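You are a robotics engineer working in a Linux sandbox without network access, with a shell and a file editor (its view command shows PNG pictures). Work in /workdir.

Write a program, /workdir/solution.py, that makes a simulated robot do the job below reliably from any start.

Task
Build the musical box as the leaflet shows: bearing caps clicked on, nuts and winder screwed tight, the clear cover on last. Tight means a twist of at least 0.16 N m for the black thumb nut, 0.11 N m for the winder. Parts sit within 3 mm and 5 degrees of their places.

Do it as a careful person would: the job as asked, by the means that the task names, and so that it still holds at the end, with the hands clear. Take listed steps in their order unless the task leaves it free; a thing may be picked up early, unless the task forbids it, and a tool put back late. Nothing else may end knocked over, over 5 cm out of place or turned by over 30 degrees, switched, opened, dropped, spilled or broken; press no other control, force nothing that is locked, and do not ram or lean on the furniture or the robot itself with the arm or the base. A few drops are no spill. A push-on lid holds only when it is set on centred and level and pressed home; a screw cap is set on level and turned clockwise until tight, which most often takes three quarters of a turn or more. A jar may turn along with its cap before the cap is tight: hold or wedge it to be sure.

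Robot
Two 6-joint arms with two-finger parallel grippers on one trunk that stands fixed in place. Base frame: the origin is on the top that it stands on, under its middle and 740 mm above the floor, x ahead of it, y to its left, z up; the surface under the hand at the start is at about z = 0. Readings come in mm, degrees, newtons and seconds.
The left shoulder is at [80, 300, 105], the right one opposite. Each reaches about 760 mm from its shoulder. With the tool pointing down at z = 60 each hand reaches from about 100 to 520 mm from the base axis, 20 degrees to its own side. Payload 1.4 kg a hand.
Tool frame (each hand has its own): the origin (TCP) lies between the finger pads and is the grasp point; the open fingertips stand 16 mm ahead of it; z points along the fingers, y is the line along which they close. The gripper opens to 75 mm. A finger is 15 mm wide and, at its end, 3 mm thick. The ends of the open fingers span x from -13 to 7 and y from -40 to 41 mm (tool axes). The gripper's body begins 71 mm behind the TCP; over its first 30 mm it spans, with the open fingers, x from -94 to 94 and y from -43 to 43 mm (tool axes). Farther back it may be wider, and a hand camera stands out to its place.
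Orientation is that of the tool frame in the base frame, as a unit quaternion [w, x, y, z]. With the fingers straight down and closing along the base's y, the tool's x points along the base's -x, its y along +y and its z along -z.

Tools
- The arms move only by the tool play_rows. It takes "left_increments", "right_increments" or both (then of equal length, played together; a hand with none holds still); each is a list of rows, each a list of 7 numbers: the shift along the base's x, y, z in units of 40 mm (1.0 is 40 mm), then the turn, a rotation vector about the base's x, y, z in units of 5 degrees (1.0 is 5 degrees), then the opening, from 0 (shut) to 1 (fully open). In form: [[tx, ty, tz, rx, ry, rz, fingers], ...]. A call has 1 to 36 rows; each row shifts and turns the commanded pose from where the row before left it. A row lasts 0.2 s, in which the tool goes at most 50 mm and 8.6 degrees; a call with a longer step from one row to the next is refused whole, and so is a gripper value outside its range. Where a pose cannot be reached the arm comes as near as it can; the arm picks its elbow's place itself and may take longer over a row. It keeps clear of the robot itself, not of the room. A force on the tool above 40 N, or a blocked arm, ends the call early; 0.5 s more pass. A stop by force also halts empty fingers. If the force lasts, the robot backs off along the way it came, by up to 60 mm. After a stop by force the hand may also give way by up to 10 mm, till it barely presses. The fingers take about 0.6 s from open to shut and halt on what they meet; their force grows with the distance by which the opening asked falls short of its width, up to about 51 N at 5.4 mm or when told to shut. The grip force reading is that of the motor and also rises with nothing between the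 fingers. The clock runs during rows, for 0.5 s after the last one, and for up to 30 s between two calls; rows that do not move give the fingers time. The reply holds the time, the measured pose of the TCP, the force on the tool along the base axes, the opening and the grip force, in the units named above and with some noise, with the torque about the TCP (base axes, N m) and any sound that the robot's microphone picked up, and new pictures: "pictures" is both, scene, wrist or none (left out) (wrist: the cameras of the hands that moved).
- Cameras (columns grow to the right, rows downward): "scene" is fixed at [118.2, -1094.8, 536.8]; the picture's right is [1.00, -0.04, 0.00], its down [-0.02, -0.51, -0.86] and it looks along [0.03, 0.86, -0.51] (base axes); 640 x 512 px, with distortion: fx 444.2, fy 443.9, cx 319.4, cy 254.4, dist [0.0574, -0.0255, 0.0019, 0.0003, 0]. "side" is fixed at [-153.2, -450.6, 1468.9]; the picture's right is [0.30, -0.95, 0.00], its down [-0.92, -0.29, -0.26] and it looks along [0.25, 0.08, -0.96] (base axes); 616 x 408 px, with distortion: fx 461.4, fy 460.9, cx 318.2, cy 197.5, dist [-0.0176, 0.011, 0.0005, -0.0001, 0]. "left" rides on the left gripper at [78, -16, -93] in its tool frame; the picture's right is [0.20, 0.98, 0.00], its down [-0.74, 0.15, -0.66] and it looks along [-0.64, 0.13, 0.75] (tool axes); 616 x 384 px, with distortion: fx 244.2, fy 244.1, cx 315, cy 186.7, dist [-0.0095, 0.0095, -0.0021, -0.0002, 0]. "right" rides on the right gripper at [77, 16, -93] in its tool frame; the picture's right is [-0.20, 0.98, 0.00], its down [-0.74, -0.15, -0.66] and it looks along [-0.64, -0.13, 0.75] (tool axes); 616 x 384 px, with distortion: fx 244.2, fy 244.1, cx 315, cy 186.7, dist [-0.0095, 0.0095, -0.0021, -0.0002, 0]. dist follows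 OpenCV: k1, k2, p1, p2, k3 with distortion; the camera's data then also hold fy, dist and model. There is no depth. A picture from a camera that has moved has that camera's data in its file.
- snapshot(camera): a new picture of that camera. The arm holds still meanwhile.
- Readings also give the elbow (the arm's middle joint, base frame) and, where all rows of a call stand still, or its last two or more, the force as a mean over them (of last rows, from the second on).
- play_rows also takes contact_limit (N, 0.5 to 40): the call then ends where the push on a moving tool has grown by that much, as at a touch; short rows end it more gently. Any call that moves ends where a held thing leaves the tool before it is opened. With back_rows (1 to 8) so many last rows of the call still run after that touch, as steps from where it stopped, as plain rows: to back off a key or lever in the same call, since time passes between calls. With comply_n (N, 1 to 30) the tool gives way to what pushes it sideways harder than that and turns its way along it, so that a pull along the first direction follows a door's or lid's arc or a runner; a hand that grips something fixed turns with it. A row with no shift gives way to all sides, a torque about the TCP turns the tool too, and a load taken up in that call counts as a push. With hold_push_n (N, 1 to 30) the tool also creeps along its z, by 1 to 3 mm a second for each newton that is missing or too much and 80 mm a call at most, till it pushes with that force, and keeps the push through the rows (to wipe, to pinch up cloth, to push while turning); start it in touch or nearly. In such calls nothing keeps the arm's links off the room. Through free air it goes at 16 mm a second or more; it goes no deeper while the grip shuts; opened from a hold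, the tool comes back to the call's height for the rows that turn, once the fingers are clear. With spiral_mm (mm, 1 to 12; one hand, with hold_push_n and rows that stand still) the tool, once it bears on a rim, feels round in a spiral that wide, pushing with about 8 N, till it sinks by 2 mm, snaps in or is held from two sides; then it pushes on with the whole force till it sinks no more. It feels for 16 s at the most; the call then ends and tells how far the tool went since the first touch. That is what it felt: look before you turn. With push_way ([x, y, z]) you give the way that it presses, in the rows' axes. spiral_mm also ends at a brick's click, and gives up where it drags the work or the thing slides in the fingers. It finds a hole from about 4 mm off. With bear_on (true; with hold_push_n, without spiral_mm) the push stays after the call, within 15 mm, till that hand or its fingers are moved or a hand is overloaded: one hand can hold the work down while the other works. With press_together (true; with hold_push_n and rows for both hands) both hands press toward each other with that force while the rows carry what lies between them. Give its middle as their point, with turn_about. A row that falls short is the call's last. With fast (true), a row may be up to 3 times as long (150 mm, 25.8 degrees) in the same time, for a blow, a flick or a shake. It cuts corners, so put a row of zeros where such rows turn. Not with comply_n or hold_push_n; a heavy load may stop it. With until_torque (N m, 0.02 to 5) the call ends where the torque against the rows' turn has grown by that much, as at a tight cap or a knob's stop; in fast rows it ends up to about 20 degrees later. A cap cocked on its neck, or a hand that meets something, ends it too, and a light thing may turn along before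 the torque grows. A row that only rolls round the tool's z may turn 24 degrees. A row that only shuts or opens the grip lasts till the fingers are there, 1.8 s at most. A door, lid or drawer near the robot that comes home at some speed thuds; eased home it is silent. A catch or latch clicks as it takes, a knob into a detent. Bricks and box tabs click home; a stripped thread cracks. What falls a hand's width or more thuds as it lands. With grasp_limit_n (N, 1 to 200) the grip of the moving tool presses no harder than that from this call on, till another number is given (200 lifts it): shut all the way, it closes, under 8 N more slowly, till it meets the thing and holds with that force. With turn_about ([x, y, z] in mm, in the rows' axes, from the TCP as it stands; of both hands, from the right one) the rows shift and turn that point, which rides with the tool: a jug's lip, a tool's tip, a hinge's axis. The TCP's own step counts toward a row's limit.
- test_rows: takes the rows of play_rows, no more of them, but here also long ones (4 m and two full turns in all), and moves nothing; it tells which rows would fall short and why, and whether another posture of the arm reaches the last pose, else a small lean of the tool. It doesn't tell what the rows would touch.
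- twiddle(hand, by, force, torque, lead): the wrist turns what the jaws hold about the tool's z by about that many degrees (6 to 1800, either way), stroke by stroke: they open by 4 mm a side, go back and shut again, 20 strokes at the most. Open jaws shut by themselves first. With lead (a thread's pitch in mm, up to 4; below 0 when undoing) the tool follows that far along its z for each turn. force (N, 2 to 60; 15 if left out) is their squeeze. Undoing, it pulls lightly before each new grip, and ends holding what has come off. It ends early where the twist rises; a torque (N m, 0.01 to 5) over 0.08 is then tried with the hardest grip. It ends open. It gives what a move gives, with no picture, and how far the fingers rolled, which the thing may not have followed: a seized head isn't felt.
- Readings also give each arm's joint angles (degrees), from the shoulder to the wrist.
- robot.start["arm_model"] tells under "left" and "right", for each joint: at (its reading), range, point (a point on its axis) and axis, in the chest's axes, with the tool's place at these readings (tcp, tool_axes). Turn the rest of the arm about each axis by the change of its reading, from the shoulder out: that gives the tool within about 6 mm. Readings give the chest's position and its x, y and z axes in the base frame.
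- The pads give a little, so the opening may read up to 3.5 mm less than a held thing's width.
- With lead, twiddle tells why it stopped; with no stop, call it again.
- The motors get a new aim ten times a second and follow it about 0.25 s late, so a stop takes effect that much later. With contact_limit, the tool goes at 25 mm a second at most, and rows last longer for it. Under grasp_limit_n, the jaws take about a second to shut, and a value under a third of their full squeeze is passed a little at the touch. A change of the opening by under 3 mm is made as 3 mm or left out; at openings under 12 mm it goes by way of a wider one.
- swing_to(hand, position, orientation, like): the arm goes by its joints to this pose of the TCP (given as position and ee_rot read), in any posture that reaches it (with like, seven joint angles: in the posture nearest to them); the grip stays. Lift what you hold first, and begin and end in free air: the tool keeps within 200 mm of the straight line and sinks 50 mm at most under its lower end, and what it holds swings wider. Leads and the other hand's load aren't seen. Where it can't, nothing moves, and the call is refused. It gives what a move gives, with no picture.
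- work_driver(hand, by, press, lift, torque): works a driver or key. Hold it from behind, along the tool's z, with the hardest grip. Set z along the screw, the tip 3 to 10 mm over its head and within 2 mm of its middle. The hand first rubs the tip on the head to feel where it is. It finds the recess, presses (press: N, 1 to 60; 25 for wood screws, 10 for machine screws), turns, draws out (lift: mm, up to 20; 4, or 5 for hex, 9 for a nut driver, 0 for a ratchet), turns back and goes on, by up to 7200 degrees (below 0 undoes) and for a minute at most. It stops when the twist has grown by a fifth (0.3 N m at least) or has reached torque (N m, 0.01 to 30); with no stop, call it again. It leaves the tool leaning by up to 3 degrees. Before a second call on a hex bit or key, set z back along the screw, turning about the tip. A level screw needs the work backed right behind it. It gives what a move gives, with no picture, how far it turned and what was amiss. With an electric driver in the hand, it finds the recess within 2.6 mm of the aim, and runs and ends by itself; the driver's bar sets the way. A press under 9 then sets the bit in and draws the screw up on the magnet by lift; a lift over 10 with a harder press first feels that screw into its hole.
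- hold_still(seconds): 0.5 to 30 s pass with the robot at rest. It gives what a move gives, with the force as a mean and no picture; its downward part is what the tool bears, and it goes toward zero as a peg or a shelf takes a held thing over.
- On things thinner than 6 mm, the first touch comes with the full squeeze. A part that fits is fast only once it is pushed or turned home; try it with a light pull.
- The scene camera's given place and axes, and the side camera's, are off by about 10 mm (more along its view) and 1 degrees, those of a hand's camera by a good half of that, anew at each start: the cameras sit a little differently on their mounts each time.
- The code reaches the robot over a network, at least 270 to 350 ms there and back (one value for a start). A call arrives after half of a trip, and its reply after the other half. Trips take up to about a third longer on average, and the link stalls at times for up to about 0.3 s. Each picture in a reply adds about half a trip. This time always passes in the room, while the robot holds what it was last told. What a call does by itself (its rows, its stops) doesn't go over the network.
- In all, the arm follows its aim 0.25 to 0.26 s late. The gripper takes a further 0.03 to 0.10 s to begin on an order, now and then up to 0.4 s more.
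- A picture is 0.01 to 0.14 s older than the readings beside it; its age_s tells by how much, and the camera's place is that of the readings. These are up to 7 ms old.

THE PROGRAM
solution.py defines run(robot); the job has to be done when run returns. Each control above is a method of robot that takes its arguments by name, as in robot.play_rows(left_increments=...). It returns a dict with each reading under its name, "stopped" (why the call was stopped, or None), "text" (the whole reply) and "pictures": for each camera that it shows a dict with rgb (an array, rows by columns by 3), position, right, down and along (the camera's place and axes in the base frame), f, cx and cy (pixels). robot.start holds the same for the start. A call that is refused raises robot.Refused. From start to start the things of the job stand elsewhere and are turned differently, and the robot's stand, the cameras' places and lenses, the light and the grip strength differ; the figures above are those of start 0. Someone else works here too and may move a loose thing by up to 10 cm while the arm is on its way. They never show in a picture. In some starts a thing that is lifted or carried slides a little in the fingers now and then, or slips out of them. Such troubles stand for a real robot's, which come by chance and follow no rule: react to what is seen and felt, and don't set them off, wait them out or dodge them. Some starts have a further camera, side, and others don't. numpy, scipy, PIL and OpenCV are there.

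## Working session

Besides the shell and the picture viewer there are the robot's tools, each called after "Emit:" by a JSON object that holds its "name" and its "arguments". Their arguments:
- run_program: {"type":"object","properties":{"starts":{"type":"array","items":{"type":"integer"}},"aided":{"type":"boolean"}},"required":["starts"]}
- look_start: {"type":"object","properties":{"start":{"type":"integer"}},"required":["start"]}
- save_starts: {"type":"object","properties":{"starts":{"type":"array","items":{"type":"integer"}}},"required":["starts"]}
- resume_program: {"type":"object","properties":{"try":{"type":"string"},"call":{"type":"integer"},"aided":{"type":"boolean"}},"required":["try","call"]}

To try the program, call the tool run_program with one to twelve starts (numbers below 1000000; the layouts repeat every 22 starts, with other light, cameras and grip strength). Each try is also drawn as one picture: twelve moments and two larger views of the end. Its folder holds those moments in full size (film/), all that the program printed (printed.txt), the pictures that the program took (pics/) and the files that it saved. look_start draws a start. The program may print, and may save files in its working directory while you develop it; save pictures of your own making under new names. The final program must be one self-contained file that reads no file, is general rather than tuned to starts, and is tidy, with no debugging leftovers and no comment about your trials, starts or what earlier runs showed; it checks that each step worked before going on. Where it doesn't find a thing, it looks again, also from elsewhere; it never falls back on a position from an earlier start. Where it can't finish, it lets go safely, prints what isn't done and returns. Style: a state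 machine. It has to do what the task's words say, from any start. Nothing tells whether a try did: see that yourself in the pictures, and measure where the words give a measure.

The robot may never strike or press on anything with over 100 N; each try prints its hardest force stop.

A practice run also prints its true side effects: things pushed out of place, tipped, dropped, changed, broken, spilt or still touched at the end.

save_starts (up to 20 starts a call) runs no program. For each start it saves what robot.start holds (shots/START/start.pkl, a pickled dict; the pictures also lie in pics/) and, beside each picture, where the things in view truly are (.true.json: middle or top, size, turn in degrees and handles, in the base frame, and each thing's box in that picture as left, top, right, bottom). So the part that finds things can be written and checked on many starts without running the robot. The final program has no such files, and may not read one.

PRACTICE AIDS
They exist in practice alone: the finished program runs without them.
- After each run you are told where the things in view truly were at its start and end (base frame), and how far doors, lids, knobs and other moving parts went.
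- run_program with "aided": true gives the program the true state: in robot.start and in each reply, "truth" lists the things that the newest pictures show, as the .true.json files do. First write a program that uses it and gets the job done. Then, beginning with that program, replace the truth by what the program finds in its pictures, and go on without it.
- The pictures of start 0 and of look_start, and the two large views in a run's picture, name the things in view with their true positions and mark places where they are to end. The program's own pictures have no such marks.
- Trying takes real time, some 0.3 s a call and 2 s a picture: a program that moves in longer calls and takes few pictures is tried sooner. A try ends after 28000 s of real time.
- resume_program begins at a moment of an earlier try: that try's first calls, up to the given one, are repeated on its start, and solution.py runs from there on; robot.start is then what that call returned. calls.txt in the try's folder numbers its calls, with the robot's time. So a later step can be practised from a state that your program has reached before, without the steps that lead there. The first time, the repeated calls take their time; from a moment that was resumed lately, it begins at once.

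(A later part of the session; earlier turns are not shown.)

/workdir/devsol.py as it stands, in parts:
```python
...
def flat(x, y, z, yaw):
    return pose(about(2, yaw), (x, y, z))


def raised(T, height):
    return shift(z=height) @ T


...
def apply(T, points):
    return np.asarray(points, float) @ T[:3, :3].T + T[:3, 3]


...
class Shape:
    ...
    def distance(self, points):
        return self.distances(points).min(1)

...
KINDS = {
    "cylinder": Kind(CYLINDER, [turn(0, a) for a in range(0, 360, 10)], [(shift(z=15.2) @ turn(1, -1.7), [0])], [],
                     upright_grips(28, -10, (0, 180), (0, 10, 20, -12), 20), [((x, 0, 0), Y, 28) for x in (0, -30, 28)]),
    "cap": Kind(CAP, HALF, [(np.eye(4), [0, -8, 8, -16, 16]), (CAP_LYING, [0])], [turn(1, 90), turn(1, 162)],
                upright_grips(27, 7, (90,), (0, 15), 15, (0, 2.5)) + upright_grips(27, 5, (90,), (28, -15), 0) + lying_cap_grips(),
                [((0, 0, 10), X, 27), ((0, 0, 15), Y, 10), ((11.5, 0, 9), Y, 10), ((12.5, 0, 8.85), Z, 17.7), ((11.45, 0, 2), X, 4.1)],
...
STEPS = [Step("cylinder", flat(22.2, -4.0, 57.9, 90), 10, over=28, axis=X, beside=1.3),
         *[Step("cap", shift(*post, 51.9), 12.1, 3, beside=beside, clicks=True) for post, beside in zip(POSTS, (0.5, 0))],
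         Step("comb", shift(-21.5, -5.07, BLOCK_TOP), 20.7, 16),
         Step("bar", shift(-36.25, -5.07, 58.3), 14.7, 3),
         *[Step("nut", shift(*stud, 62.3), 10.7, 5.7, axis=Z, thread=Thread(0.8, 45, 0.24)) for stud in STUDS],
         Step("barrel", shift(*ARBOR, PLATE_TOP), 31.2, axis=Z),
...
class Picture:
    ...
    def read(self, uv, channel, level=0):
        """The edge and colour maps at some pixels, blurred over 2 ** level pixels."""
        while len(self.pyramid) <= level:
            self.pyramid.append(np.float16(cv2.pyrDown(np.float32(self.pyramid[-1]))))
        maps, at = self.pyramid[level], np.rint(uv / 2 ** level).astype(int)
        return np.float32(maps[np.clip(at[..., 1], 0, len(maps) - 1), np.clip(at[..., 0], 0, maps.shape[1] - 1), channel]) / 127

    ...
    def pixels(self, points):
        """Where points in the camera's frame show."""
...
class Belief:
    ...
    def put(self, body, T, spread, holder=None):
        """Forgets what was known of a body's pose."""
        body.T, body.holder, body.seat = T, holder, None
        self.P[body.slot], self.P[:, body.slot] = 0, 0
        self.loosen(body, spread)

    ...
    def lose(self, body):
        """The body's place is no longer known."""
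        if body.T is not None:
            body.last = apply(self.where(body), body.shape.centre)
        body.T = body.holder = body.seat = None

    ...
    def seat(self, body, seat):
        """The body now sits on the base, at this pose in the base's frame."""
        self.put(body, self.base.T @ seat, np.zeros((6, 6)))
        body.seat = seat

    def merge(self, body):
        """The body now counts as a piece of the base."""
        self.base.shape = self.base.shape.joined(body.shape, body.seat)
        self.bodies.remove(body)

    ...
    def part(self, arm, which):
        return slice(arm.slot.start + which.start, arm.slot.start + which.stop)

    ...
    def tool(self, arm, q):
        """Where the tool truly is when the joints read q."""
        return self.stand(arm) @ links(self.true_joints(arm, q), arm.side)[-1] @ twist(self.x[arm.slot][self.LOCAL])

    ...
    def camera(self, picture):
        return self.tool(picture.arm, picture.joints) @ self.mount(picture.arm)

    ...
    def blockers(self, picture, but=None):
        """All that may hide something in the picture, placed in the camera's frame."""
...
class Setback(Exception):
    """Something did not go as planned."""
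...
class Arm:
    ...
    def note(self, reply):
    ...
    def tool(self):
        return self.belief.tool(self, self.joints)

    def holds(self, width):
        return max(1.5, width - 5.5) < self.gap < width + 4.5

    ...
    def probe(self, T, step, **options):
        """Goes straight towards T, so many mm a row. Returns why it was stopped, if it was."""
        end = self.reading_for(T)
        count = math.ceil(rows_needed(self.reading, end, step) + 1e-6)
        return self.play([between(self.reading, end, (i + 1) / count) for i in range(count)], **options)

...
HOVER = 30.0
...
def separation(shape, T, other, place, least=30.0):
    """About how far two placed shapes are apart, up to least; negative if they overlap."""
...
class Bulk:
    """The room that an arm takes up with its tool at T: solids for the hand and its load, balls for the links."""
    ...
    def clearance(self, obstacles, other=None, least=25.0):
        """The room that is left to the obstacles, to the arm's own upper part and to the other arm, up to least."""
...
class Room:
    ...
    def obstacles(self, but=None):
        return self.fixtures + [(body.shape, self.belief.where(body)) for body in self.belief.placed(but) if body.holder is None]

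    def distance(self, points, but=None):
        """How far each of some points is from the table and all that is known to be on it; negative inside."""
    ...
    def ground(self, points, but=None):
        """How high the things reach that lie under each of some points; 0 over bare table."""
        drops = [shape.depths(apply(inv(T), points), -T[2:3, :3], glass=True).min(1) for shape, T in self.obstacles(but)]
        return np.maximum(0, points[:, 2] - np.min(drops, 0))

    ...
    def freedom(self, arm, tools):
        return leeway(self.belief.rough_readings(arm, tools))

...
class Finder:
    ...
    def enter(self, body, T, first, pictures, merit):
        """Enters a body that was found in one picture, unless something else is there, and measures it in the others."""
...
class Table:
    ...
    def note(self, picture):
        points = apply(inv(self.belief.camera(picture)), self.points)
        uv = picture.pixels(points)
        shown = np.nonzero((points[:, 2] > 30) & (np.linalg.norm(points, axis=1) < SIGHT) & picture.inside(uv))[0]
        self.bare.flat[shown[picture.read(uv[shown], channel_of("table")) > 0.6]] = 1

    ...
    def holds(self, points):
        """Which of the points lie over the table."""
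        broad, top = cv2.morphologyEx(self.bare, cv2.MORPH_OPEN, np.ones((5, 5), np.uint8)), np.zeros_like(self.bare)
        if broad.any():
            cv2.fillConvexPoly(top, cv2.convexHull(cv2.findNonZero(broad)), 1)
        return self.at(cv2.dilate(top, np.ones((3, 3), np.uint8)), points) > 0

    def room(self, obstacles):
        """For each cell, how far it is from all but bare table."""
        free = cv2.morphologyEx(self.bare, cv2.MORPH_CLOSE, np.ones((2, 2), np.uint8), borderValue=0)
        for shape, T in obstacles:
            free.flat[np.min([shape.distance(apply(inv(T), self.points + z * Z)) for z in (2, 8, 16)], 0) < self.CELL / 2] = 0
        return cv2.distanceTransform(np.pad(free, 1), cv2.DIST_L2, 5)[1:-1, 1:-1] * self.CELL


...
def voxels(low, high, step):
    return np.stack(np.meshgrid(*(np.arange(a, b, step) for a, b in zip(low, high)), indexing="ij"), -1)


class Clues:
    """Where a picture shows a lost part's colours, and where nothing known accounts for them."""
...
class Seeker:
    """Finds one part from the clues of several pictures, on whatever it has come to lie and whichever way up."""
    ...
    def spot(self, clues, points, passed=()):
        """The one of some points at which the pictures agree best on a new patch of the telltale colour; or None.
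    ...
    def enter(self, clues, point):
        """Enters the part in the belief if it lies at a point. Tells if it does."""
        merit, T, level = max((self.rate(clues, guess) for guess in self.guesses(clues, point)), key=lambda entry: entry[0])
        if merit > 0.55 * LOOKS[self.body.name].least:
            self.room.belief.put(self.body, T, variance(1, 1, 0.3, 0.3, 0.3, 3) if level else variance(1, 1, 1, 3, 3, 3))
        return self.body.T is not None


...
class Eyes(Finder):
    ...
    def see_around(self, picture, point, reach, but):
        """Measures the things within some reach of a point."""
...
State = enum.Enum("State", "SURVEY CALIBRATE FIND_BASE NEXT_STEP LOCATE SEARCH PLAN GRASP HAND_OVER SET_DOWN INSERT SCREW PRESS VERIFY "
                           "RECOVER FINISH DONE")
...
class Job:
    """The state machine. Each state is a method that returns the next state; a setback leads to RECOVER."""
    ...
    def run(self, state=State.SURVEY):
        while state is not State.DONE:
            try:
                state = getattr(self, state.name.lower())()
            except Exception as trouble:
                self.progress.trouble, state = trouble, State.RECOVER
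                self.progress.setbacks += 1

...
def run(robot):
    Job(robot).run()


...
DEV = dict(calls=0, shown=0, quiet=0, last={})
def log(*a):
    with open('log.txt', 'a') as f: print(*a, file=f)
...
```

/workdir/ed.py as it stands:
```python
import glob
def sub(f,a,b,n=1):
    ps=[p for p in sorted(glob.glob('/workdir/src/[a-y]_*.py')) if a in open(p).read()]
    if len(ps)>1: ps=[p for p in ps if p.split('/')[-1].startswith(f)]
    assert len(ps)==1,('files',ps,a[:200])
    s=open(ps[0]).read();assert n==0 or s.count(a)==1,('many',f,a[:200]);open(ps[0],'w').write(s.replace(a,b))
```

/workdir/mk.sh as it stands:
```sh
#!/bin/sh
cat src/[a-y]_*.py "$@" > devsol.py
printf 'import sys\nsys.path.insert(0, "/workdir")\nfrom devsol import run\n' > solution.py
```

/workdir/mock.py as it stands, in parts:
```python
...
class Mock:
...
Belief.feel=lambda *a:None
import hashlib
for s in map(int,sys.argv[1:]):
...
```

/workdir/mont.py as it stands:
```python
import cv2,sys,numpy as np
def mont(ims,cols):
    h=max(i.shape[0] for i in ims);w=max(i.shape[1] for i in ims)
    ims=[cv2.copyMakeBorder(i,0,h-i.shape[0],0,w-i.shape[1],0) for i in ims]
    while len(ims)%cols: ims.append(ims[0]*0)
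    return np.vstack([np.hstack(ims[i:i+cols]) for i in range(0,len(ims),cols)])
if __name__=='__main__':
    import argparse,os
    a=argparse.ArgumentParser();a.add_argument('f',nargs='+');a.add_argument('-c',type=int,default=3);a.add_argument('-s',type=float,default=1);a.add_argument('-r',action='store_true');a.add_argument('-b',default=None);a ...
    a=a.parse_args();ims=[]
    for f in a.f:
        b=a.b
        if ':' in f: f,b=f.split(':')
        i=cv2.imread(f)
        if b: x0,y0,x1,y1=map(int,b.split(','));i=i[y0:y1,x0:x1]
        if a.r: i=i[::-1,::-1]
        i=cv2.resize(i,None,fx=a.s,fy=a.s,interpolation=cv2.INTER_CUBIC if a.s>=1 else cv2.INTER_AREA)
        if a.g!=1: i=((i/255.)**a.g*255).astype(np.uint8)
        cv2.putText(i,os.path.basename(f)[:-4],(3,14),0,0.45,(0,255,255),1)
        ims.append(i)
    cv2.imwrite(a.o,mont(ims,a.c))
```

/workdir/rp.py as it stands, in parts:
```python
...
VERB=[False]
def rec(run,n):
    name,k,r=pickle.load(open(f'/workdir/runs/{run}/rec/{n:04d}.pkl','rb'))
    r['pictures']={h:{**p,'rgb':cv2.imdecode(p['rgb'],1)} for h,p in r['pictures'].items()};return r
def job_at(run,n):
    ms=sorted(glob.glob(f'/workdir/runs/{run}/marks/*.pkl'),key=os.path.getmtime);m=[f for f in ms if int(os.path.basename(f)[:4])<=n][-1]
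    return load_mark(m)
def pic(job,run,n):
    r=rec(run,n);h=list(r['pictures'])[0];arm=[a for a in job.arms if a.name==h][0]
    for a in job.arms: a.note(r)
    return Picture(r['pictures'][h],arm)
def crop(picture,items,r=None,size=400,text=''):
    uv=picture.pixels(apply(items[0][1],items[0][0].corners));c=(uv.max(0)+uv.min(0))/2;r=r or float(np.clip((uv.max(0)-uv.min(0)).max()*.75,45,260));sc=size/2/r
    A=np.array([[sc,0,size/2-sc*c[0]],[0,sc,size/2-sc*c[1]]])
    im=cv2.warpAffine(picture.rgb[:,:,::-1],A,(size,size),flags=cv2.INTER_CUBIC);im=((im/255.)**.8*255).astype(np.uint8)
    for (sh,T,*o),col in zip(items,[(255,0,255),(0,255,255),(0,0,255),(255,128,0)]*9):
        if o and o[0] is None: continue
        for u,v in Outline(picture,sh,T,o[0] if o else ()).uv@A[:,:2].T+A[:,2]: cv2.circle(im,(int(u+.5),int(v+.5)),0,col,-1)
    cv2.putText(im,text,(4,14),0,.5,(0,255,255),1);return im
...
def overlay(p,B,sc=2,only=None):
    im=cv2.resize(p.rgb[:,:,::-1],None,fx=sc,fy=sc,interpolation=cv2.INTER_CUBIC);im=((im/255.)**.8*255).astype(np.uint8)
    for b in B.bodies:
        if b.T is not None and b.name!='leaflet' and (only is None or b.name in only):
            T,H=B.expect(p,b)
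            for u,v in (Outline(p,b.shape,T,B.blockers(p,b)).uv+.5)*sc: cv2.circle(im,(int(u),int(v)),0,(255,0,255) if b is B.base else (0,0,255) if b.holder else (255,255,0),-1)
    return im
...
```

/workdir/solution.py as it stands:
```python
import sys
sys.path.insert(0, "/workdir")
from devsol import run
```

```bash
cd /workdir && cp devsol.py /tmp/devsol_mock.py && (OMP_NUM_THREADS=1 OPENBLAS_NUM_THREADS=1 nohup python mock.py 1 2 3 4 5 9 10 13 14 20 21 6 7 8 11 12 15 16 17 18 19 > /tmp/mock_all.txt 2>&1 &) ; cat /tmp/mock_start0/log.txt | grep -E "^==|leg|SETB" | cut -c1-150 | head -70; ls runs | tail -15
```

```text
== CALIBRATE cylinder  [call 14, setbacks 0, cpu 4, rss 145]
== NEXT_STEP cylinder  [call 23, setbacks 0, cpu 6, rss 145]
== LOCATE cylinder  [call 23, setbacks 0, cpu 6, rss 145]
== PLAN cylinder  [call 23, setbacks 0, cpu 6, rss 145]
   leg GRASP right 4 last part at [  12. -473.   15.] cpu 0.0
== GRASP cylinder  [call 24, setbacks 0, cpu 6, rss 145]
== PLAN cylinder  [call 33, setbacks 0, cpu 7, rss 145]
   leg INSERT right * last part at [  12. -473.   45.] cpu 0.0
== INSERT cylinder  [call 33, setbacks 0, cpu 7, rss 145]
== VERIFY cylinder  [call 41, setbacks 0, cpu 9, rss 145]
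== NEXT_STEP cap  [call 41, setbacks 0, cpu 9, rss 145]
== LOCATE cap  [call 41, setbacks 0, cpu 9, rss 145]
== PLAN cap  [call 41, setbacks 0, cpu 9, rss 145]
   leg GRASP right 7 [ 156. -208.    0.] part at [ 310.09 -347.11    5.  ] cpu 2.9
== GRASP cap  [call 44, setbacks 0, cpu 12, rss 162]
== PLAN cap  [call 53, setbacks 0, cpu 13, rss 162]
   leg SET_DOWN right * [ 156. -208.    0.] part at [ 310.1  -347.11   35.  ] cpu 2.9
== SET_DOWN cap  [call 55, setbacks 0, cpu 15, rss 162]
== PLAN cap  [call 62, setbacks 0, cpu 17, rss 162]
   leg GRASP right 0 last part at [ 156.   -208.01    0.  ] cpu 0.0
== GRASP cap  [call 63, setbacks 0, cpu 17, rss 162]
== PLAN cap  [call 71, setbacks 0, cpu 18, rss 162]
   leg INSERT right * last part at [ 156.   -208.01   30.  ] cpu 0.0
== INSERT cap  [call 71, setbacks 0, cpu 18, rss 162]
== VERIFY cap  [call 79, setbacks 0, cpu 19, rss 162]
== NEXT_STEP cap  [call 79, setbacks 0, cpu 19, rss 162]
== LOCATE cap  [call 79, setbacks 0, cpu 19, rss 162]
== PLAN cap  [call 79, setbacks 0, cpu 19, rss 162]
   leg GRASP right 5 [166.34 -94.18   5.  ] part at [ 308.56 -410.9     5.  ] cpu 5.4
== GRASP cap  [call 83, setbacks 0, cpu 24, rss 164]
== PLAN cap  [call 89, setbacks 0, cpu 25, rss 164]
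   leg SET_DOWN right * [166.34 -94.18   5.  ] part at [ 308.57 -410.9    35.  ] cpu 3.7
== SET_DOWN cap  [call 93, setbacks 0, cpu 28, rss 164]
== PLAN cap  [call 98, setbacks 0, cpu 30, rss 164]
   leg GRASP left 15 [ 156. -208.    0.] part at [166.35 -94.18   5.  ] cpu 2.6
== GRASP cap  [call 101, setbacks 0, cpu 33, rss 164]
== PLAN cap  [call 110, setbacks 0, cpu 35, rss 164]
   leg SET_DOWN left * [ 156. -208.    0.] part at [166.34 -94.17  35.  ] cpu 1.8
== SET_DOWN cap  [call 112, setbacks 0, cpu 37, rss 164]
== PLAN cap  [call 120, setbacks 0, cpu 38, rss 164]
   leg GRASP right 0 last part at [ 156. -208.    0.] cpu 0.0
== GRASP cap  [call 121, setbacks 0, cpu 38, rss 164]
== PLAN cap  [call 129, setbacks 0, cpu 40, rss 164]
   leg INSERT right * last part at [ 156. -208.   30.] cpu 0.0
== INSERT cap  [call 129, setbacks 0, cpu 40, rss 164]
== VERIFY cap  [call 136, setbacks 0, cpu 40, rss 164]
== NEXT_STEP comb  [call 136, setbacks 0, cpu 41, rss 164]
== LOCATE comb  [call 136, setbacks 0, cpu 41, rss 164]
== PLAN comb  [call 136, setbacks 0, cpu 41, rss 164]
   leg GRASP right 0 last part at [ 375. -400.   14.] cpu 0.0
== GRASP comb  [call 136, setbacks 0, cpu 41, rss 164]
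== PLAN comb  [call 141, setbacks 0, cpu 41, rss 164]
   leg INSERT right * last part at [ 375. -400.   44.] cpu 0.0
== INSERT comb  [call 141, setbacks 0, cpu 41, rss 164]
== VERIFY comb  [call 146, setbacks 0, cpu 42, rss 164]
== NEXT_STEP bar  [call 146, setbacks 0, cpu 42, rss 164]
== LOCATE bar  [call 146, setbacks 0, cpu 42, rss 164]
== PLAN bar  [call 146, setbacks 0, cpu 42, rss 164]
   leg GRASP right 4 last part at [ 436. -400.   14.] cpu 0.0
== GRASP bar  [call 146, setbacks 0, cpu 42, rss 164]
== PLAN bar  [call 151, setbacks 0, cpu 43, rss 164]
   leg INSERT right * last part at [ 436. -400.   44.] cpu 0.0
== INSERT bar  [call 151, setbacks 0, cpu 43, rss 164]
== VERIFY bar  [call 157, setbacks 0, cpu 44, rss 164]
== NEXT_STEP nut  [call 157, setbacks 0, cpu 44, rss 164]
== LOCATE nut  [call 157, setbacks 0, cpu 44, rss 164]
== PLAN nut  [call 157, setbacks 0, cpu 44, rss 164]
   leg GRASP right 0 last part at [  74. -601.    0.] cpu 0.0
== GRASP nut  [call 157, setbacks 0, cpu 44, rss 164]
== PLAN nut  [call 164, setbacks 0, cpu 46, rss 164]
015_start19
015_start2
015_start5
015_start8
016_start1
017_start22
017_start23
017_start24
017_start25
017_start26
017_start27
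017_start28
017_start29
017_start30
017_start31
```

```bash
cd /workdir && for s in 22 27 29 30 31 24; do echo "== $s"; grep -n -E "left the tool|slipped" runs/017_start$s/log.txt | cut -c1-220 | head -5; done; ls runs/017_start22 runs/017_start22/marks | head -50
```

```text
== 22
121:#56 t162 r n23 [-155.5  157.1  -16.7  -84.7    6.7   90.3] pictu=wrist -> p [297.4, -296.8, 144.3] F [-0.4, 0.6, -0.5] M [0.0, -0.02, 0.01] gap 0.0 27.9 STOP row 6 (right hand): the held thing left the tool; the comm
122:!! SETBACK it slipped out of the fingers @ play < follow < move < travel < set_down < set_down
== 27
131:#55 t177 r n4 [  0.8   1.3 -19.9   0.9   0.4  -0.4]  -> p [120.2, 58.2, 31.3] F [0.9, 2.1, 3.2] M [-0.02, -0.03, 0.02] gap 0.0 27.4 STOP row 4 (right hand): the held thing left the tool; the commanded pose is now the
132:!! SETBACK it slipped out of the fingers @ play < probe < glide < set_down < set_down
== 29
171:#74 t214 r n21 [ -21.6  107.    -0.9   74.5  -18.6 -107. ] pictu=wrist -> p [130.4, -85.2, 47.7] F [-0.1, 0.7, 0.4] M [-0.02, 0.02, -0.02] gap 0.0 31.9 STOP row 21 (right hand): the held thing left the tool; the comm
172:!! SETBACK it slipped out of the fingers @ play < follow < move < travel < set_down < set_down
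== 30
124:#51 t170 r n34 [-120.7  426.1   -7.2  -42.9  -28.6  225. ] pictu=wrist -> p [140.8, -120.3, 91.8] F [0.4, -0.6, -0.5] M [-0.01, -0.01, -0.04] gap 0.0 27.0 STOP row 31 (right hand): the held thing left the tool; the c
125:!! SETBACK it slipped out of the fingers @ play < follow < move < travel < set_down < set_down
357:#191 t481 r n19 [  65.8  -28.8   99.4    8.3    7.1 -124. ]  -> p [180.2, -73.4, 170.6] F [0.0, -0.9, -1.4] M [-0.01, 0.01, -0.02] gap 0.0 28.2 STOP row 4 (right hand): the held thing left the tool; the commanded pos
358:!! SETBACK it slipped out of the fingers @ play < follow < move < travel < insert < insert
526:#292 t690 r n3 [ 0.1  0.1 30.   0.   0.   0. ] pictu=wrist -> p [375.0, -404.2, 60.8] F [-0.7, -0.2, -0.7] M [0.01, -0.07, 0.0] gap 1.4 0.0 STOP row 3 (right hand): the held thing left the tool; the commanded pose is
== 31
346:#161 t377 r n10 [-205.4   55.4  -17.5   -0.8   -2.5  -63.1] pictu=wrist -> p [268.3, -85.4, 69.9] F [1.2, 0.2, -0.1] M [0.01, 0.01, 0.02] gap 0.0 42.2 STOP row 5 (right hand): the held thing left the tool; the comman
347:!! SETBACK it slipped out of the fingers @ play < follow < move < travel < set_down < set_down
== 24
745:#336 t1022 r n21 [144.1 123.3  64.  -14.3  -8.7 163.5]  -> p [232.6, -366.9, 79.1] F [-1.2, 0.7, -0.6] M [0.0, 0.0, -0.03] gap 18.3 0.0 STOP row 7 (right hand): the held thing left the tool; the commanded pose is now
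746:!! SETBACK it slipped out of the fingers @ play < follow < move < travel < insert < insert
runs/017_start22:
calls.txt
film
film.png
fit
log.txt
marks
pics
printed.txt
rec
solution.py

runs/017_start22/marks:
0000_survey.pkl
0014_calibrate.pkl
0023_locate.pkl
0023_next_step.pkl
0023_plan.pkl
0024_grasp.pkl
0031_insert.pkl
0031_plan.pkl
0038_locate.pkl
0038_next_step.pkl
0038_plan.pkl
0038_verify.pkl
0041_grasp.pkl
0051_plan.pkl
0053_set_down.pkl
0056_locate.pkl
0056_recover.pkl
0069_plan.pkl
0073_grasp.pkl
0081_plan.pkl
0085_set_down.pkl
0093_plan.pkl
0096_grasp.pkl
0105_plan.pkl
0107_set_down.pkl
0114_plan.pkl
0115_grasp.pkl
0124_insert.pkl
0124_plan.pkl
0134_locate.pkl
0134_next_step.pkl
0134_verify.pkl
0156_locate.pkl
0156_recover.pkl
0174_locate.pkl
0174_recover.pkl
0200_locate.pkl
```

```bash
cd /workdir && cat > sk1.py <<'EOF'
# offline seeker test: sk1.py run dropcall pics...
import sys,time
exec(open('/workdir/rp.py').read());VERB[0]=True
run,n,*ps=sys.argv[1:];n=int(n)
job=job_at(run,n);B=job.belief;part=job.part;r=rec(run,n)
for a in job.arms: a.note(r);a.load=None
h=[a for a in job.arms if a.gap<1.5 and a.tool[2,3]<160]
part.T=part.holder=None
print(part.name,[ (a.name,a.tool[:3,3],a.gap) for a in job.arms])
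pics=[pic(job,run,int(k)) for k in ps]
for a in job.arms: a.note(r)
arm=pics[0].arm;mid=arm.tool[:3,3]*(1,1,0)
t=time.time()
for p in pics: job.eyes.see_around(p,mid,150,part)
clues=[Clues(job.room,p,part) for p in pics];print('clues %.1f'%(time.time()-t))
S=Seeker(job.room,part);pts=voxels(mid+(-220,-220,3),mid+(220,220,125),5).reshape(-1,3);pts=pts[job.eyes.table.holds(pts)]
passed=[]
for _ in range(3):
    pt=S.spot(clues,pts,passed)
    if pt is None: break
    passed.append(pt)
if passed:
    pt=S.spot(clues,voxels(passed[0]-25,passed[0]+25,2).reshape(-1,3))
    S.enter(clues,pt)
ims=[]
for p in pics:
    im=overlay(p,B,1,[part.name])
    for i,q in enumerate(passed):
        u,v=p.pixels(apply(inv(B.camera(p)),q));cv2.circle(im,(int(u),int(v)),14,(0,0,255) if i==0 else (0,255,255),1)
    ims.append(im)
top=np.hstack(ims[:3])
if part.T is not None:
    cs=np.hstack([crop(p,[(part.shape,inv(B.camera(p))@part.T,B.blockers(p,part))],size=300) for p in pics[:4]]);top=np.vstack([top,np.pad(cs,((0,0),(0,max(0,top.shape[1]-cs.shape[1])),(0,0)))[:,:top.shape[1]]])
cv2.imwrite('/workdir/v/a.png',top)
EOF
python sk1.py 017_start22 56 60 62 69
```

```text
cap [('right', array([ 291.82, -300.06,  136.27]), 0.0), ('left', array([164.15, 460.73, 172.12]), 0.0)]
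    meas base sup 0.63 share 0.49 surp 0.9 [] [-0.24  0.21  0.19  0.13  0.11  0.11]
    meas comb rest sup 0.56 share 0.36 surp 1.1 [0.7  0.95 0.82] [-2.36  0.17 -0.23 -0.01  0.04  0.19]
    meas cylinder rest sup 0.71 share 0.76 surp 1.4 [1.   1.   0.92] [-0.82  1.33  0.56 -0.08  0.35  0.3 ]
    meas cap sup 0.48 share 0.84 surp 1.6 [0.7 1.  1. ] [-1.64  0.34  0.24  0.02  3.37 -0.15]
    meas comb sup 0.56 share 0.80 surp 1.1 [0.98 0.99 0.94] [ 1.22 -0.09  0.22 -0.15  0.11  1.25]
    meas bar sup 0.74 share 0.50 surp 0.3 [0.88 1.   0.86] [ 0.11 -0.54  0.08 -0.01  0.16 -0.09]
    meas brake sup 0.73 share 0.16 surp 0.6 [0.83 1.   0.95] [ 1.28 -0.54 -0.07 -0.04  0.   -0.13]
    meas cover sup 0.59 share 0.71 surp 1.6 [0.57 0.95 0.35] [-1.02 -1.29  0.35 -0.11 -0.29 -0.41]
    meas base sup 0.66 share 0.44 surp 2.1 [] [ 0.02 -0.15 -0.54 -0.24  0.23  0.1 ]
    meas comb rest sup 0.57 share 0.46 surp 0.8 [0.73 0.97 0.86] [-1.34  1.08 -0.14  0.    0.03  0.09]
    meas cylinder rest sup 0.66 share 0.95 surp 0.7 [0.99 1.   0.97] [-0.05  0.46  0.27 -0.18  0.09 -0.25]
    meas cap sup 0.44 share 0.84 surp 0.8 [0.62 1.   0.99] [ 0.06 -0.24  1.27  0.01 -0.66 -0.07]
    meas comb sup 0.48 share 0.85 surp 1.1 [0.96 0.95 0.77] [ 1.02 -0.96 -0.16  0.04  0.16 -1.96]
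    meas bar sup 0.62 share 0.67 surp 0.4 [0.79 1.   0.86] [-0.3  -0.63 -0.11 -0.05 -0.01  0.66]
    meas brake sup 0.60 share 0.86 surp 0.6 [0.67 1.   0.89] [-1.16  0.25 -0.02 -0.01  0.01  0.14]
    meas cover sup 0.63 share 0.61 surp 1.5 [0.51 0.98 0.48] [ 0.09  0.42 -0.38 -0.25 -0.14 -0.1 ]
    meas base sup 0.64 share 0.78 surp 1.7 [] [ 0.78  1.31  0.32  0.22 -0.06 -0.04]
    meas comb rest sup 0.56 share 0.39 surp 0.7 [0.71 0.96 0.72] [-0.08 -1.48  0.09 -0.05 -0.04  0.11]
    meas cylinder rest sup 0.71 share 0.36 surp 0.8 [1.   0.97 0.87] [ 0.43 -0.67 -0.48 -0.12 -0.05 -0.13]
    meas cap sup 0.45 share 0.85 surp 1.0 [0.63 1.   1.  ] [ 1.13  0.27 -1.62  0.03 -0.19 -0.04]
    meas comb sup 0.53 share 0.87 surp 1.0 [0.97 0.99 0.93] [-0.66  0.58  0.03  0.    0.34 -0.36]
    meas bar sup 0.71 share 0.95 surp 0.4 [0.84 1.   0.86] [-0.44  0.52 -0.12 -0.03  0.16  0.14]
    meas brake sup 0.57 share 0.89 surp 0.9 [0.49 1.   0.96] [-0.8  -0.32 -0.07 -0.01 -0.01 -2.38]
    meas cover sup 0.61 share 0.75 surp 0.9 [0.41 0.92 0.48] [ 0.66 -0.2  -0.2   0.13 -0.08  0.68]
clues 4.2
    spot [ 321.86 -370.05    8.  ] 3 pics 0.7 s
    spot [ 276.86 -185.05   68.  ] 3 pics 0.5 s
    spot [ 296.86 -360.05   28.  ] 3 pics 0.6 s
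    spot [ 318.86 -369.05    9.  ] 3 pics 0.0 s
    SEEK True 29 guesses 11 s
        0.49 True [ 323.73 -373.39   16.66] up [-0.31  0.   -0.95]
        0.45 True [ 322.25 -371.69   14.  ] up [-0.31 -0.   -0.95]
        0.40 False [ 321.56 -371.32   15.1 ] up [-0.39 -0.07 -0.92]
        0.39 False [ 321.7  -371.37   14.93] up [ 0.39  0.08 -0.92]
```

View /workdir/v/a.png

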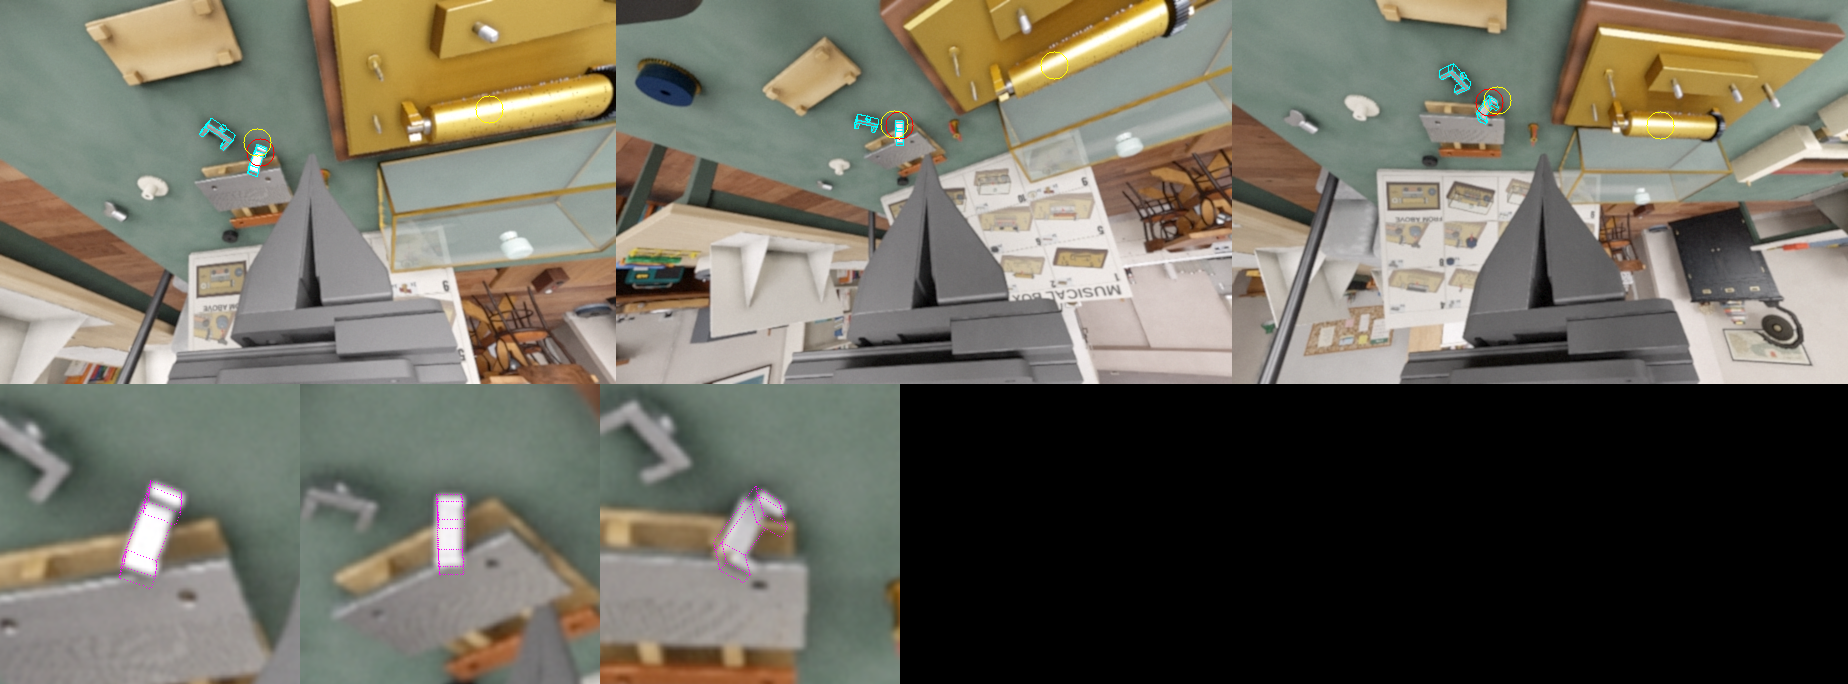

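```bash
cd /workdir && python sk1.py 017_start27 55 58 60 61 | grep -v meas; cp v/a.png v/b.png; python sk1.py 017_start29 74 76 78 80 | grep -v meas; python -c "
import cv2,numpy as np
a,b=cv2.imread('v/b.png'),cv2.imread('v/a.png');cv2.imwrite('v/a.png',cv2.resize(np.vstack([a,b]),None,fx=.7,fy=.7,interpolation=cv2.INTER_AREA))"; cat /tmp/mock_all.txt
```

```text
cap [('right', array([122.49,  56.35,  27.79]), 0.0), ('left', array([178.23, 471.55, 171.97]), 0.0)]
clues 0.6
    spot [117.49  56.35   3.  ] 3 pics 0.6 s
    spot [322.49 101.35  78.  ] 3 pics 0.6 s
    spot [202.49  91.35  83.  ] 3 pics 0.4 s
    spot [116.49  57.35   4.  ] 3 pics 0.0 s
    SEEK True 24 guesses 8 s
        0.35 True [117.53  59.98   5.  ] up [0. 1. 0.]
        0.34 True [117.26  59.51   5.  ] up [0. 1. 0.]
        0.31 False [117.26  60.91   8.27] up [-0.07 -0.86 -0.51]
        0.30 False [117.16  60.42   9.22] up [ 0.03  0.85 -0.53]
cap [('right', array([130.6 , -96.25,  45.09]), 0.0), ('left', array([181.  , 456.45, 170.1 ]), 0.0)]
clues 0.6
    spot [ 165.34 -111.29    3.  ] 3 pics 0.2 s
    spot [-24.66  -6.29 108.  ] 3 pics 0.2 s
    spot [ 180.34 -271.29    8.  ] 3 pics 0.2 s
    spot [ 166.34 -104.29    4.  ] 3 pics 0.0 s
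    SEEK True 28 guesses 10 s
        0.31 True [ 159.47 -108.57    5.01] up [0. 1. 0.]
        0.31 True [ 159.15 -108.87    5.01] up [-0. -1.  0.]
        0.30 True [ 159.14 -108.78    5.  ] up [0. 1. 0.]
        0.30 True [ 158.97 -109.39    5.  ] up [0. 1. 0.]
```

View /workdir/v/a.png

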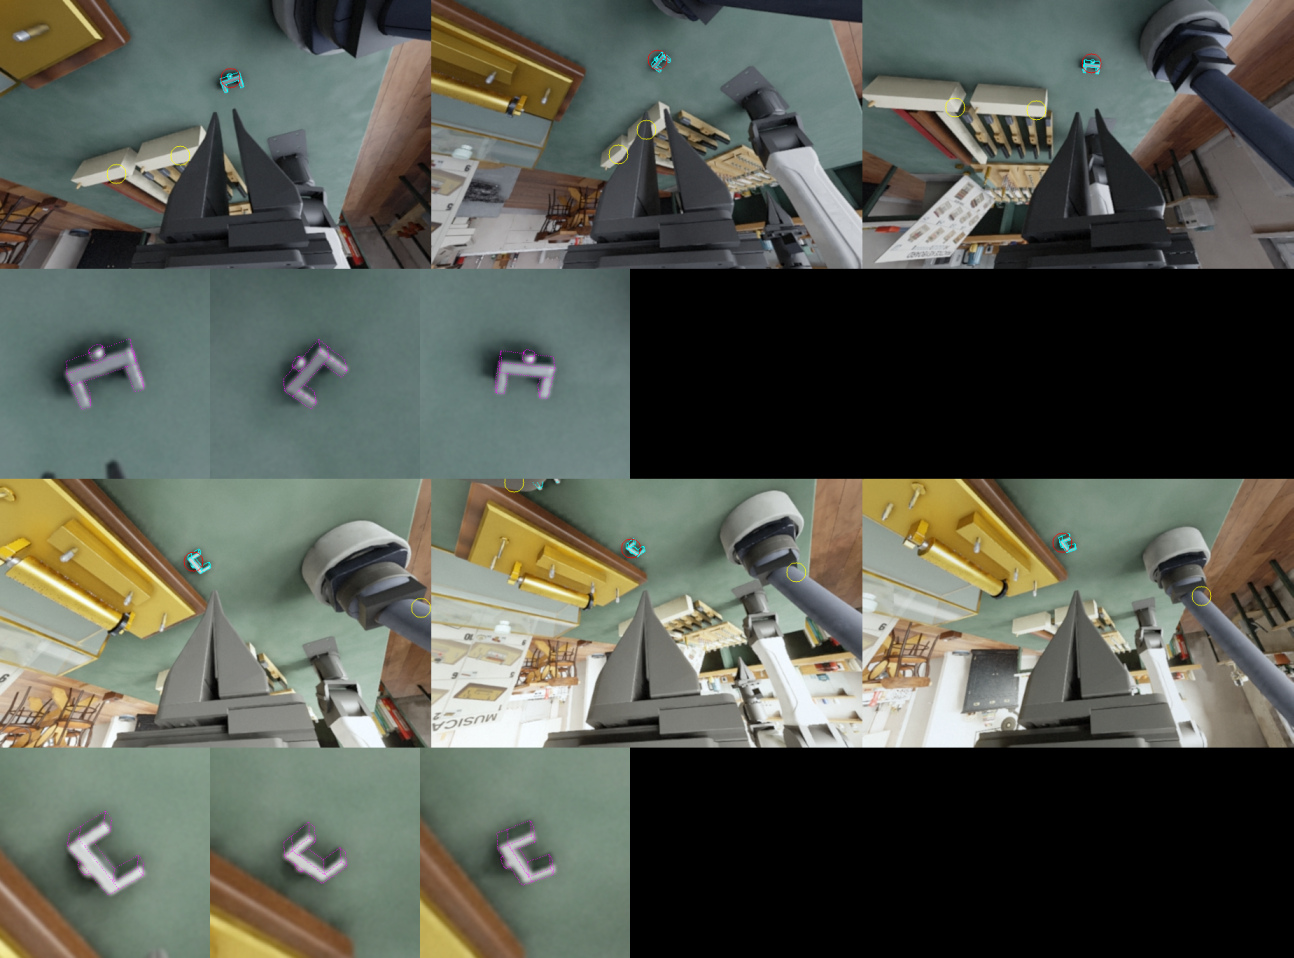

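```bash
cd /workdir && cat /tmp/mock_all.txt; python - <<'EOF'
s=open('/workdir/mock.py').read()
head=s[:s.index('import hashlib')]
open('/workdir/mock2.py','w').write(head+'''
# odd lies: mock2.py seed names...
seed=int(sys.argv[1]);rnd=np.random.default_rng(seed);_survey=Job.survey;_tp0=_tp
import builtins
def survey2(job):
    _survey(job);B=job.belief
    for st in STEPS[:idx]:
        b=next(b for b in job.parts if b.name==st.name and b.seat is None);B.seat(b,st.seat);B.merge(b)
    job.steps=[STEPS[idx]];b=next(b for b in job.parts if b.name==name and b.seat is None)
    ob=job.room.obstacles(b)
    while True:
        T=flat(rnd.uniform(80,400),rnd.uniform(B.base.T[1,3]-420,B.base.T[1,3]+100),0,rnd.uniform(0,360))@lie
        if min(separation(b.shape,T,*o) for o in ob)>1 and job.room.distance(apply(T,b.shape.probes)+.01*Z,b).min()>-.1 and not job.room.ground(apply(T,b.shape.probes)+150*Z,b).any(): break
    B.put(b,T,np.zeros((6,6)));job.calibrated=True;DEV['T']=T;DEV['near']=min(separation(b.shape,T,*o) for o in ob)
    for o in job.parts:
        if o is not b and o.name==name and o.seat is None: B.lose(o)
    return State.NEXT_STEP
Job.survey=survey2
def nosearch(job): job.progress.setbacks=99;raise Setback('lost')
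Job.search=nosearch
for name in sys.argv[2:]:
  idx=[st.name for st in STEPS].index(name)
  for li,lie in enumerate(KINDS[name].lies):
    s=int(rnd.choice([0,1,2,10,14,13]));os.chdir('/workdir');tp_=_tp0(s);_tp=lambda s,v=tp_:v
    d=f'/tmp/mock2_{name}{li}_start{s}';os.makedirs(d,exist_ok=True);os.chdir(d);os.system('rm -rf log.txt fit rec');DEV['calls']=0
    t=time.time();m=Mock(s);out=[];pr=builtins.print;builtins.print=lambda *a,**k:pr(*a,**k) if 'file' in k else out.append(' '.join(map(str,a)))
    run(m);builtins.print=pr
    legs=[l.split()[1][:4]+l.split()[2][0]+l.split()[3] for l in open('log.txt') if l.startswith('   leg')]
    print(name,li,'s',s,DEV['T'][:2,3].round(),'near %.0f'%DEV['near'],' '.join(legs),'cpu %.0f'%(time.time()-t),m.worst or '',[o[:90] for o in out[:3]+out[3:][-1:] if 'built' not in o],flush=True)
''')
EOF
OMP_NUM_THREADS=1 OPENBLAS_NUM_THREADS=1 timeout 570 python mock2.py 1 cap nut winder brake wheel
```

```text
The musical box is built.
1 calls 378 t 761 cpu 69 tight {} tests 57
cap 0 s 2 [ 384. -305.] near 28 GRASr1 INSEr* cpu 4  ['While the right arm got clear: the arm does not reach there.']
cap 1 s 10 [ 189. -105.] near 28 GRASr4 SET_r* GRASr15 SET_r* GRASl1 INSEl* cpu 17  []
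cap 2 s 1 [ 256. -266.] near 28 GRASr* HANDl20 SET_l* GRASr15 SET_r* GRASl0 INSEl* cpu 21  []
cap 3 s 2 [ 252. -209.] near 8 GRASl* HANDr22 SET_r* GRASr15 SET_r* GRASr1 INSEr* cpu 21  ['While the right arm got clear: the arm does not reach there.']
nut 0 s 0 [ 225. -510.] near 30 GRASr0 INSEr* cpu 5  []
nut 1 s 1 [ 145. -144.] near 12 GRASr* HANDl2 SET_l* GRASl0 INSEl* cpu 11  []
nut 2 s 0 [131. -76.] near 30 GRASr* HANDl0 SET_l* GRASr0 INSEr* cpu 17  []
winder 0 s 1 [117.  44.] near 30 GRASl1 INSEl* cpu 8  []
winder 1 s 2 [ 376. -373.] near 30 GRASr* HANDl0 INSEl* cpu 8  []
brake 0 s 10 [ 227. -298.] near 30 GRASr1 INSEr* cpu 6  []
brake 1 s 14 [ 270. -345.] near 30 GRASr* HANDl0 SET_l* GRASr0 INSEr* cpu 16  []
brake 2 s 13 [243. -14.] near 8 GRASr* HANDl5 INSEl* cpu 11  ['While the left arm got clear: the arm does not reach there.']
wheel 0 s 0 [ 141. -163.] near 29 GRASr0 INSEr* cpu 9  []
wheel 1 s 0 [ 106. -135.] near 30 GRASr* HANDl0 SET_l* GRASr0 INSEr* cpu 18  []
wheel 2 s 13 [ 231. -137.] near 30 GRASr* HANDl0 INSEl* cpu 11  []
```

```bash
cd /workdir; cat /tmp/mock_all.txt; ps aux | grep mock | head -3; tail -5 /tmp/mock_start2/log.txt | cut -c1-200
```

```text
The musical box is built.
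1 calls 378 t 761 cpu 69 tight {} tests 57
The musical box is built.
2 calls 331 t 692 cpu 61 tight {295: -1} tests 37
The musical box is built.
3 calls 371 t 783 cpu 62 tight {} tests 45
The musical box is built.
4 calls 350 t 756 cpu 61 tight {} tests 38
agent     9441  0.0  0.0   4320  2648 ?        S    18:15   0:00 grep mock
== VERIFY cover  [call 330, setbacks 0, cpu 120, rss 201]
    JUDGE NEXT_STEP [0. 0. 0.] misfit [0. 0. 0.]
== NEXT_STEP   [call 330, setbacks 0, cpu 120, rss 201]
== FINISH   [call 330, setbacks 0, cpu 120, rss 201]
#331 t692 l n14 [-98.5 422.1  14.7  -6.4  15.  100. ]  -> p [174.72, 463.83, 170.0] F [-0.1, 0.1, -1.2] M [0.02, -0.04, -0.01] gap 29.000024999999997 0.0  
```

```bash
cd /workdir && cat > /tmp/e5.py <<'EOF'
from ed import sub
sub('j','''        if arm.tool[2, 3] < 125 or Bulk(arm, arm.tool, arm.gap, arm.load).clearance(self.room.obstacles()) < 15:
            arm.probe(raised(arm.tool, HOVER), 8)
''','''        heights = [height for height in (HOVER, HOVER / 2) if self.room.freedom(arm, raised(arm.tool, height)) > 2]
        if heights and (arm.tool[2, 3] < 125 or Bulk(arm, arm.tool, arm.gap, arm.load).clearance(self.room.obstacles()) < 15):
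            arm.probe(raised(arm.tool, heights[0]), 8)
''')
EOF
PYTHONPATH=/workdir python /tmp/e5.py && ./mk.sh devhook.py && echo '{}' > dev.json
```

```text
(no output)
```

Emit:
{"name": "run_program", "arguments": {"starts": [22,23]}}

```text
start 22: the program ran to its end; ended at 866 s after 297 calls; force stops 0; side effects: none; picture: runs/018_start22/film.png
truly, at the start (base frame, mm): pinned cylinder middle [12.0, -473.0, 15.0], turned -144.0 degrees; steel comb middle [375.0, -400.0, 17.0], turned -90.0 degrees; copper clamp bar middle [436.0, -400.0, 16.0], turned -90.0 degrees; spring barrel middle [143.0, -504.0, 11.0], turned 92.0 degrees; governor wheel middle [359.0, -519.0, 9.0], turned 63.0 degrees; air brake middle [383.0, -308.0, 12.0], turned -179.0 degrees; clear cover middle [442.0, -123.0, 50.0], turned -89.0 degrees; bearing cap middle [300.0, -350.0, 5.0], turned -164.0 degrees; bearing cap middle [303.0, -402.0, 5.0], turned 122.0 degrees; black thumb nut middle [74.0, -601.0, 7.0], turned 31.0 degrees; black thumb nut middle [477.0, -471.0, 7.0], turned 171.0 degrees; winder middle [391.0, -599.0, 6.0], turned -48.0 degrees; front strip middle [403.0, 310.0, 12.0], turned -90.0 degrees; fall board middle [447.0, 310.0, 15.0], turned -90.0 degrees; black piano key middle [358.0, 285.0, 15.0], turned -180.0 degrees; black piano key middle [316.0, 285.0, 15.0], turned -180.0 degrees
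truly, at the end (base frame, mm): pinned cylinder middle [297.0, -164.0, 58.0], turned -90.0 degrees; steel comb middle [254.0, -165.0, 61.0], turned -90.0 degrees; copper clamp bar middle [436.0, -400.0, 16.0], turned -90.0 degrees; spring barrel middle [143.0, -504.0, 11.0], turned 92.0 degrees; governor wheel middle [359.0, -519.0, 9.0], turned 63.0 degrees; air brake middle [383.0, -308.0, 12.0], turned -179.0 degrees; clear cover middle [442.0, -123.0, 50.0], turned -89.0 degrees; bearing cap middle [297.0, -227.0, 64.0], turned -90.0 degrees; bearing cap middle [297.0, -98.0, 64.0], turned 90.0 degrees; black thumb nut middle [74.0, -601.0, 7.0], turned 31.0 degrees; black thumb nut middle [477.0, -471.0, 7.0], turned 171.0 degrees; winder middle [391.0, -599.0, 6.0], turned -48.0 degrees; cylinder rest middle [220.0, -400.0, 7.0], turned -90.0 degrees; black piano key middle [190.0, 285.0, 15.0], turned -180.0 degrees; black piano key middle [232.0, 285.0, 15.0], turned -180.0 degrees; black piano key middle [274.0, 285.0, 15.0], turned -180.0 degrees
setback at call 31 grasp cylinder it slipped out of the fingers
setback at call 32 search cylinder it is not to be found
setback at call 33 search cylinder it is not to be found
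setback at call 200 verify comb it does not sit in its place
setback at call 200 plan comb no hand can pick it up
setback at call 207 plan comb no hand can pick it up
setback at call 214 plan comb no hand can pick it up
setback at call 219 search comb it is not to be found
setback at call 230 plan comb no hand can pick it up
setback at call 235 plan comb no hand can pick it up
setback at call 243 plan comb no hand can pick it up
setback at call 253 plan comb no hand can pick it up
setback at call 259 search comb it is not to be found
setback at call 267 plan comb no hand can pick it up
setback at call 274 plan comb no hand can pick it up
setback at call 276 search comb it is not to be found
setback at call 289 plan comb no hand can pick it up
setback at call 296 plan comb no hand can pick it up
Not done: comb, bar, nut, nut, barrel, winder, brake, wheel, cover. Stopped at the comb: no hand can pick it up.

start 23: the program ran to its end; ended at 1175 s after 477 calls; force stops 0; side effects: none; picture: runs/018_start23/film.png
truly, at the start (base frame, mm): pinned cylinder middle [106.0, -73.0, 20.0], turned -73.0 degrees; steel comb middle [293.0, -117.0, 17.0], turned -95.0 degrees; copper clamp bar middle [353.0, -122.0, 16.0], turned -95.0 degrees; spring barrel middle [132.0, -248.0, 11.0], turned -88.0 degrees; governor wheel middle [429.0, -227.0, 9.0], turned -57.0 degrees; air brake middle [452.0, -37.0, 12.0], turned 20.0 degrees; clear cover middle [448.0, 140.0, 50.0], turned -90.0 degrees; bearing cap middle [329.0, -250.0, 5.0], turned 62.0 degrees; bearing cap middle [308.0, -30.0, 5.0], turned -81.0 degrees; black thumb nut middle [307.0, -203.0, 7.0], turned -46.0 degrees; black thumb nut middle [25.0, -142.0, 7.0], turned 6.0 degrees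; winder middle [226.0, -223.0, 6.0], turned -151.0 degrees; key block middle [412.0, 438.0, 29.0], turned -90.0 degrees; key block middle [255.0, 438.0, 29.0], turned -90.0 degrees; musical box base middle [275.0, 140.0, 37.0], turned -90.0 degrees; comb rest middle [313.0, -118.0, 7.0], turned -95.0 degrees
truly, at the end (base frame, mm): pinned cylinder middle [297.0, 137.0, 58.0], turned -90.0 degrees; steel comb middle [254.0, 135.0, 56.0], turned -90.0 degrees; copper clamp bar middle [239.0, 135.0, 61.0], turned -90.0 degrees; spring barrel middle [132.0, -248.0, 11.0], turned -88.0 degrees; governor wheel middle [429.0, -227.0, 9.0], turned -57.0 degrees; air brake middle [452.0, -37.0, 12.0], turned 20.0 degrees; clear cover middle [448.0, 140.0, 50.0], turned -90.0 degrees; bearing cap middle [297.0, 72.0, 64.0], turned -90.0 degrees; bearing cap middle [297.0, 201.0, 64.0], turned 89.0 degrees; black thumb nut middle [239.0, 167.0, 69.0], turned 106.0 degrees; black thumb nut middle [239.0, 103.0, 69.0], turned 68.0 degrees; winder middle [226.0, -223.0, 6.0], turned -151.0 degrees; key block middle [255.0, 438.0, 29.0], turned -90.0 degrees; black piano key middle [190.0, 585.0, 15.0], turned -180.0 degrees; black piano key middle [232.0, 585.0, 15.0], turned -180.0 degrees; black piano key middle [274.0, 585.0, 15.0], turned -180.0 degrees
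setback at call 307 plan barrel no hand can pick it up
setback at call 327 grasp barrel the arm fell short
setback at call 340 plan barrel no hand can pick it up
setback at call 357 search barrel the arm fell short
setback at call 377 plan barrel no hand can pick it up
setback at call 399 plan barrel no hand can pick it up
setback at call 430 plan barrel no hand can pick it up
setback at call 452 plan barrel no hand can pick it up
setback at call 469 plan barrel no hand can pick it up
setback at call 470 recover barrel the arm fell short
setback at call 471 recover barrel the arm fell short
setback at call 472 recover barrel the arm fell short
setback at call 473 recover barrel the arm fell short
setback at call 474 recover barrel the arm fell short
setback at call 475 recover barrel the arm fell short
While the left arm got clear: the arm fell short.
Not done: barrel, winder, brake, wheel, cover. Stopped at the barrel: the arm fell short.
```

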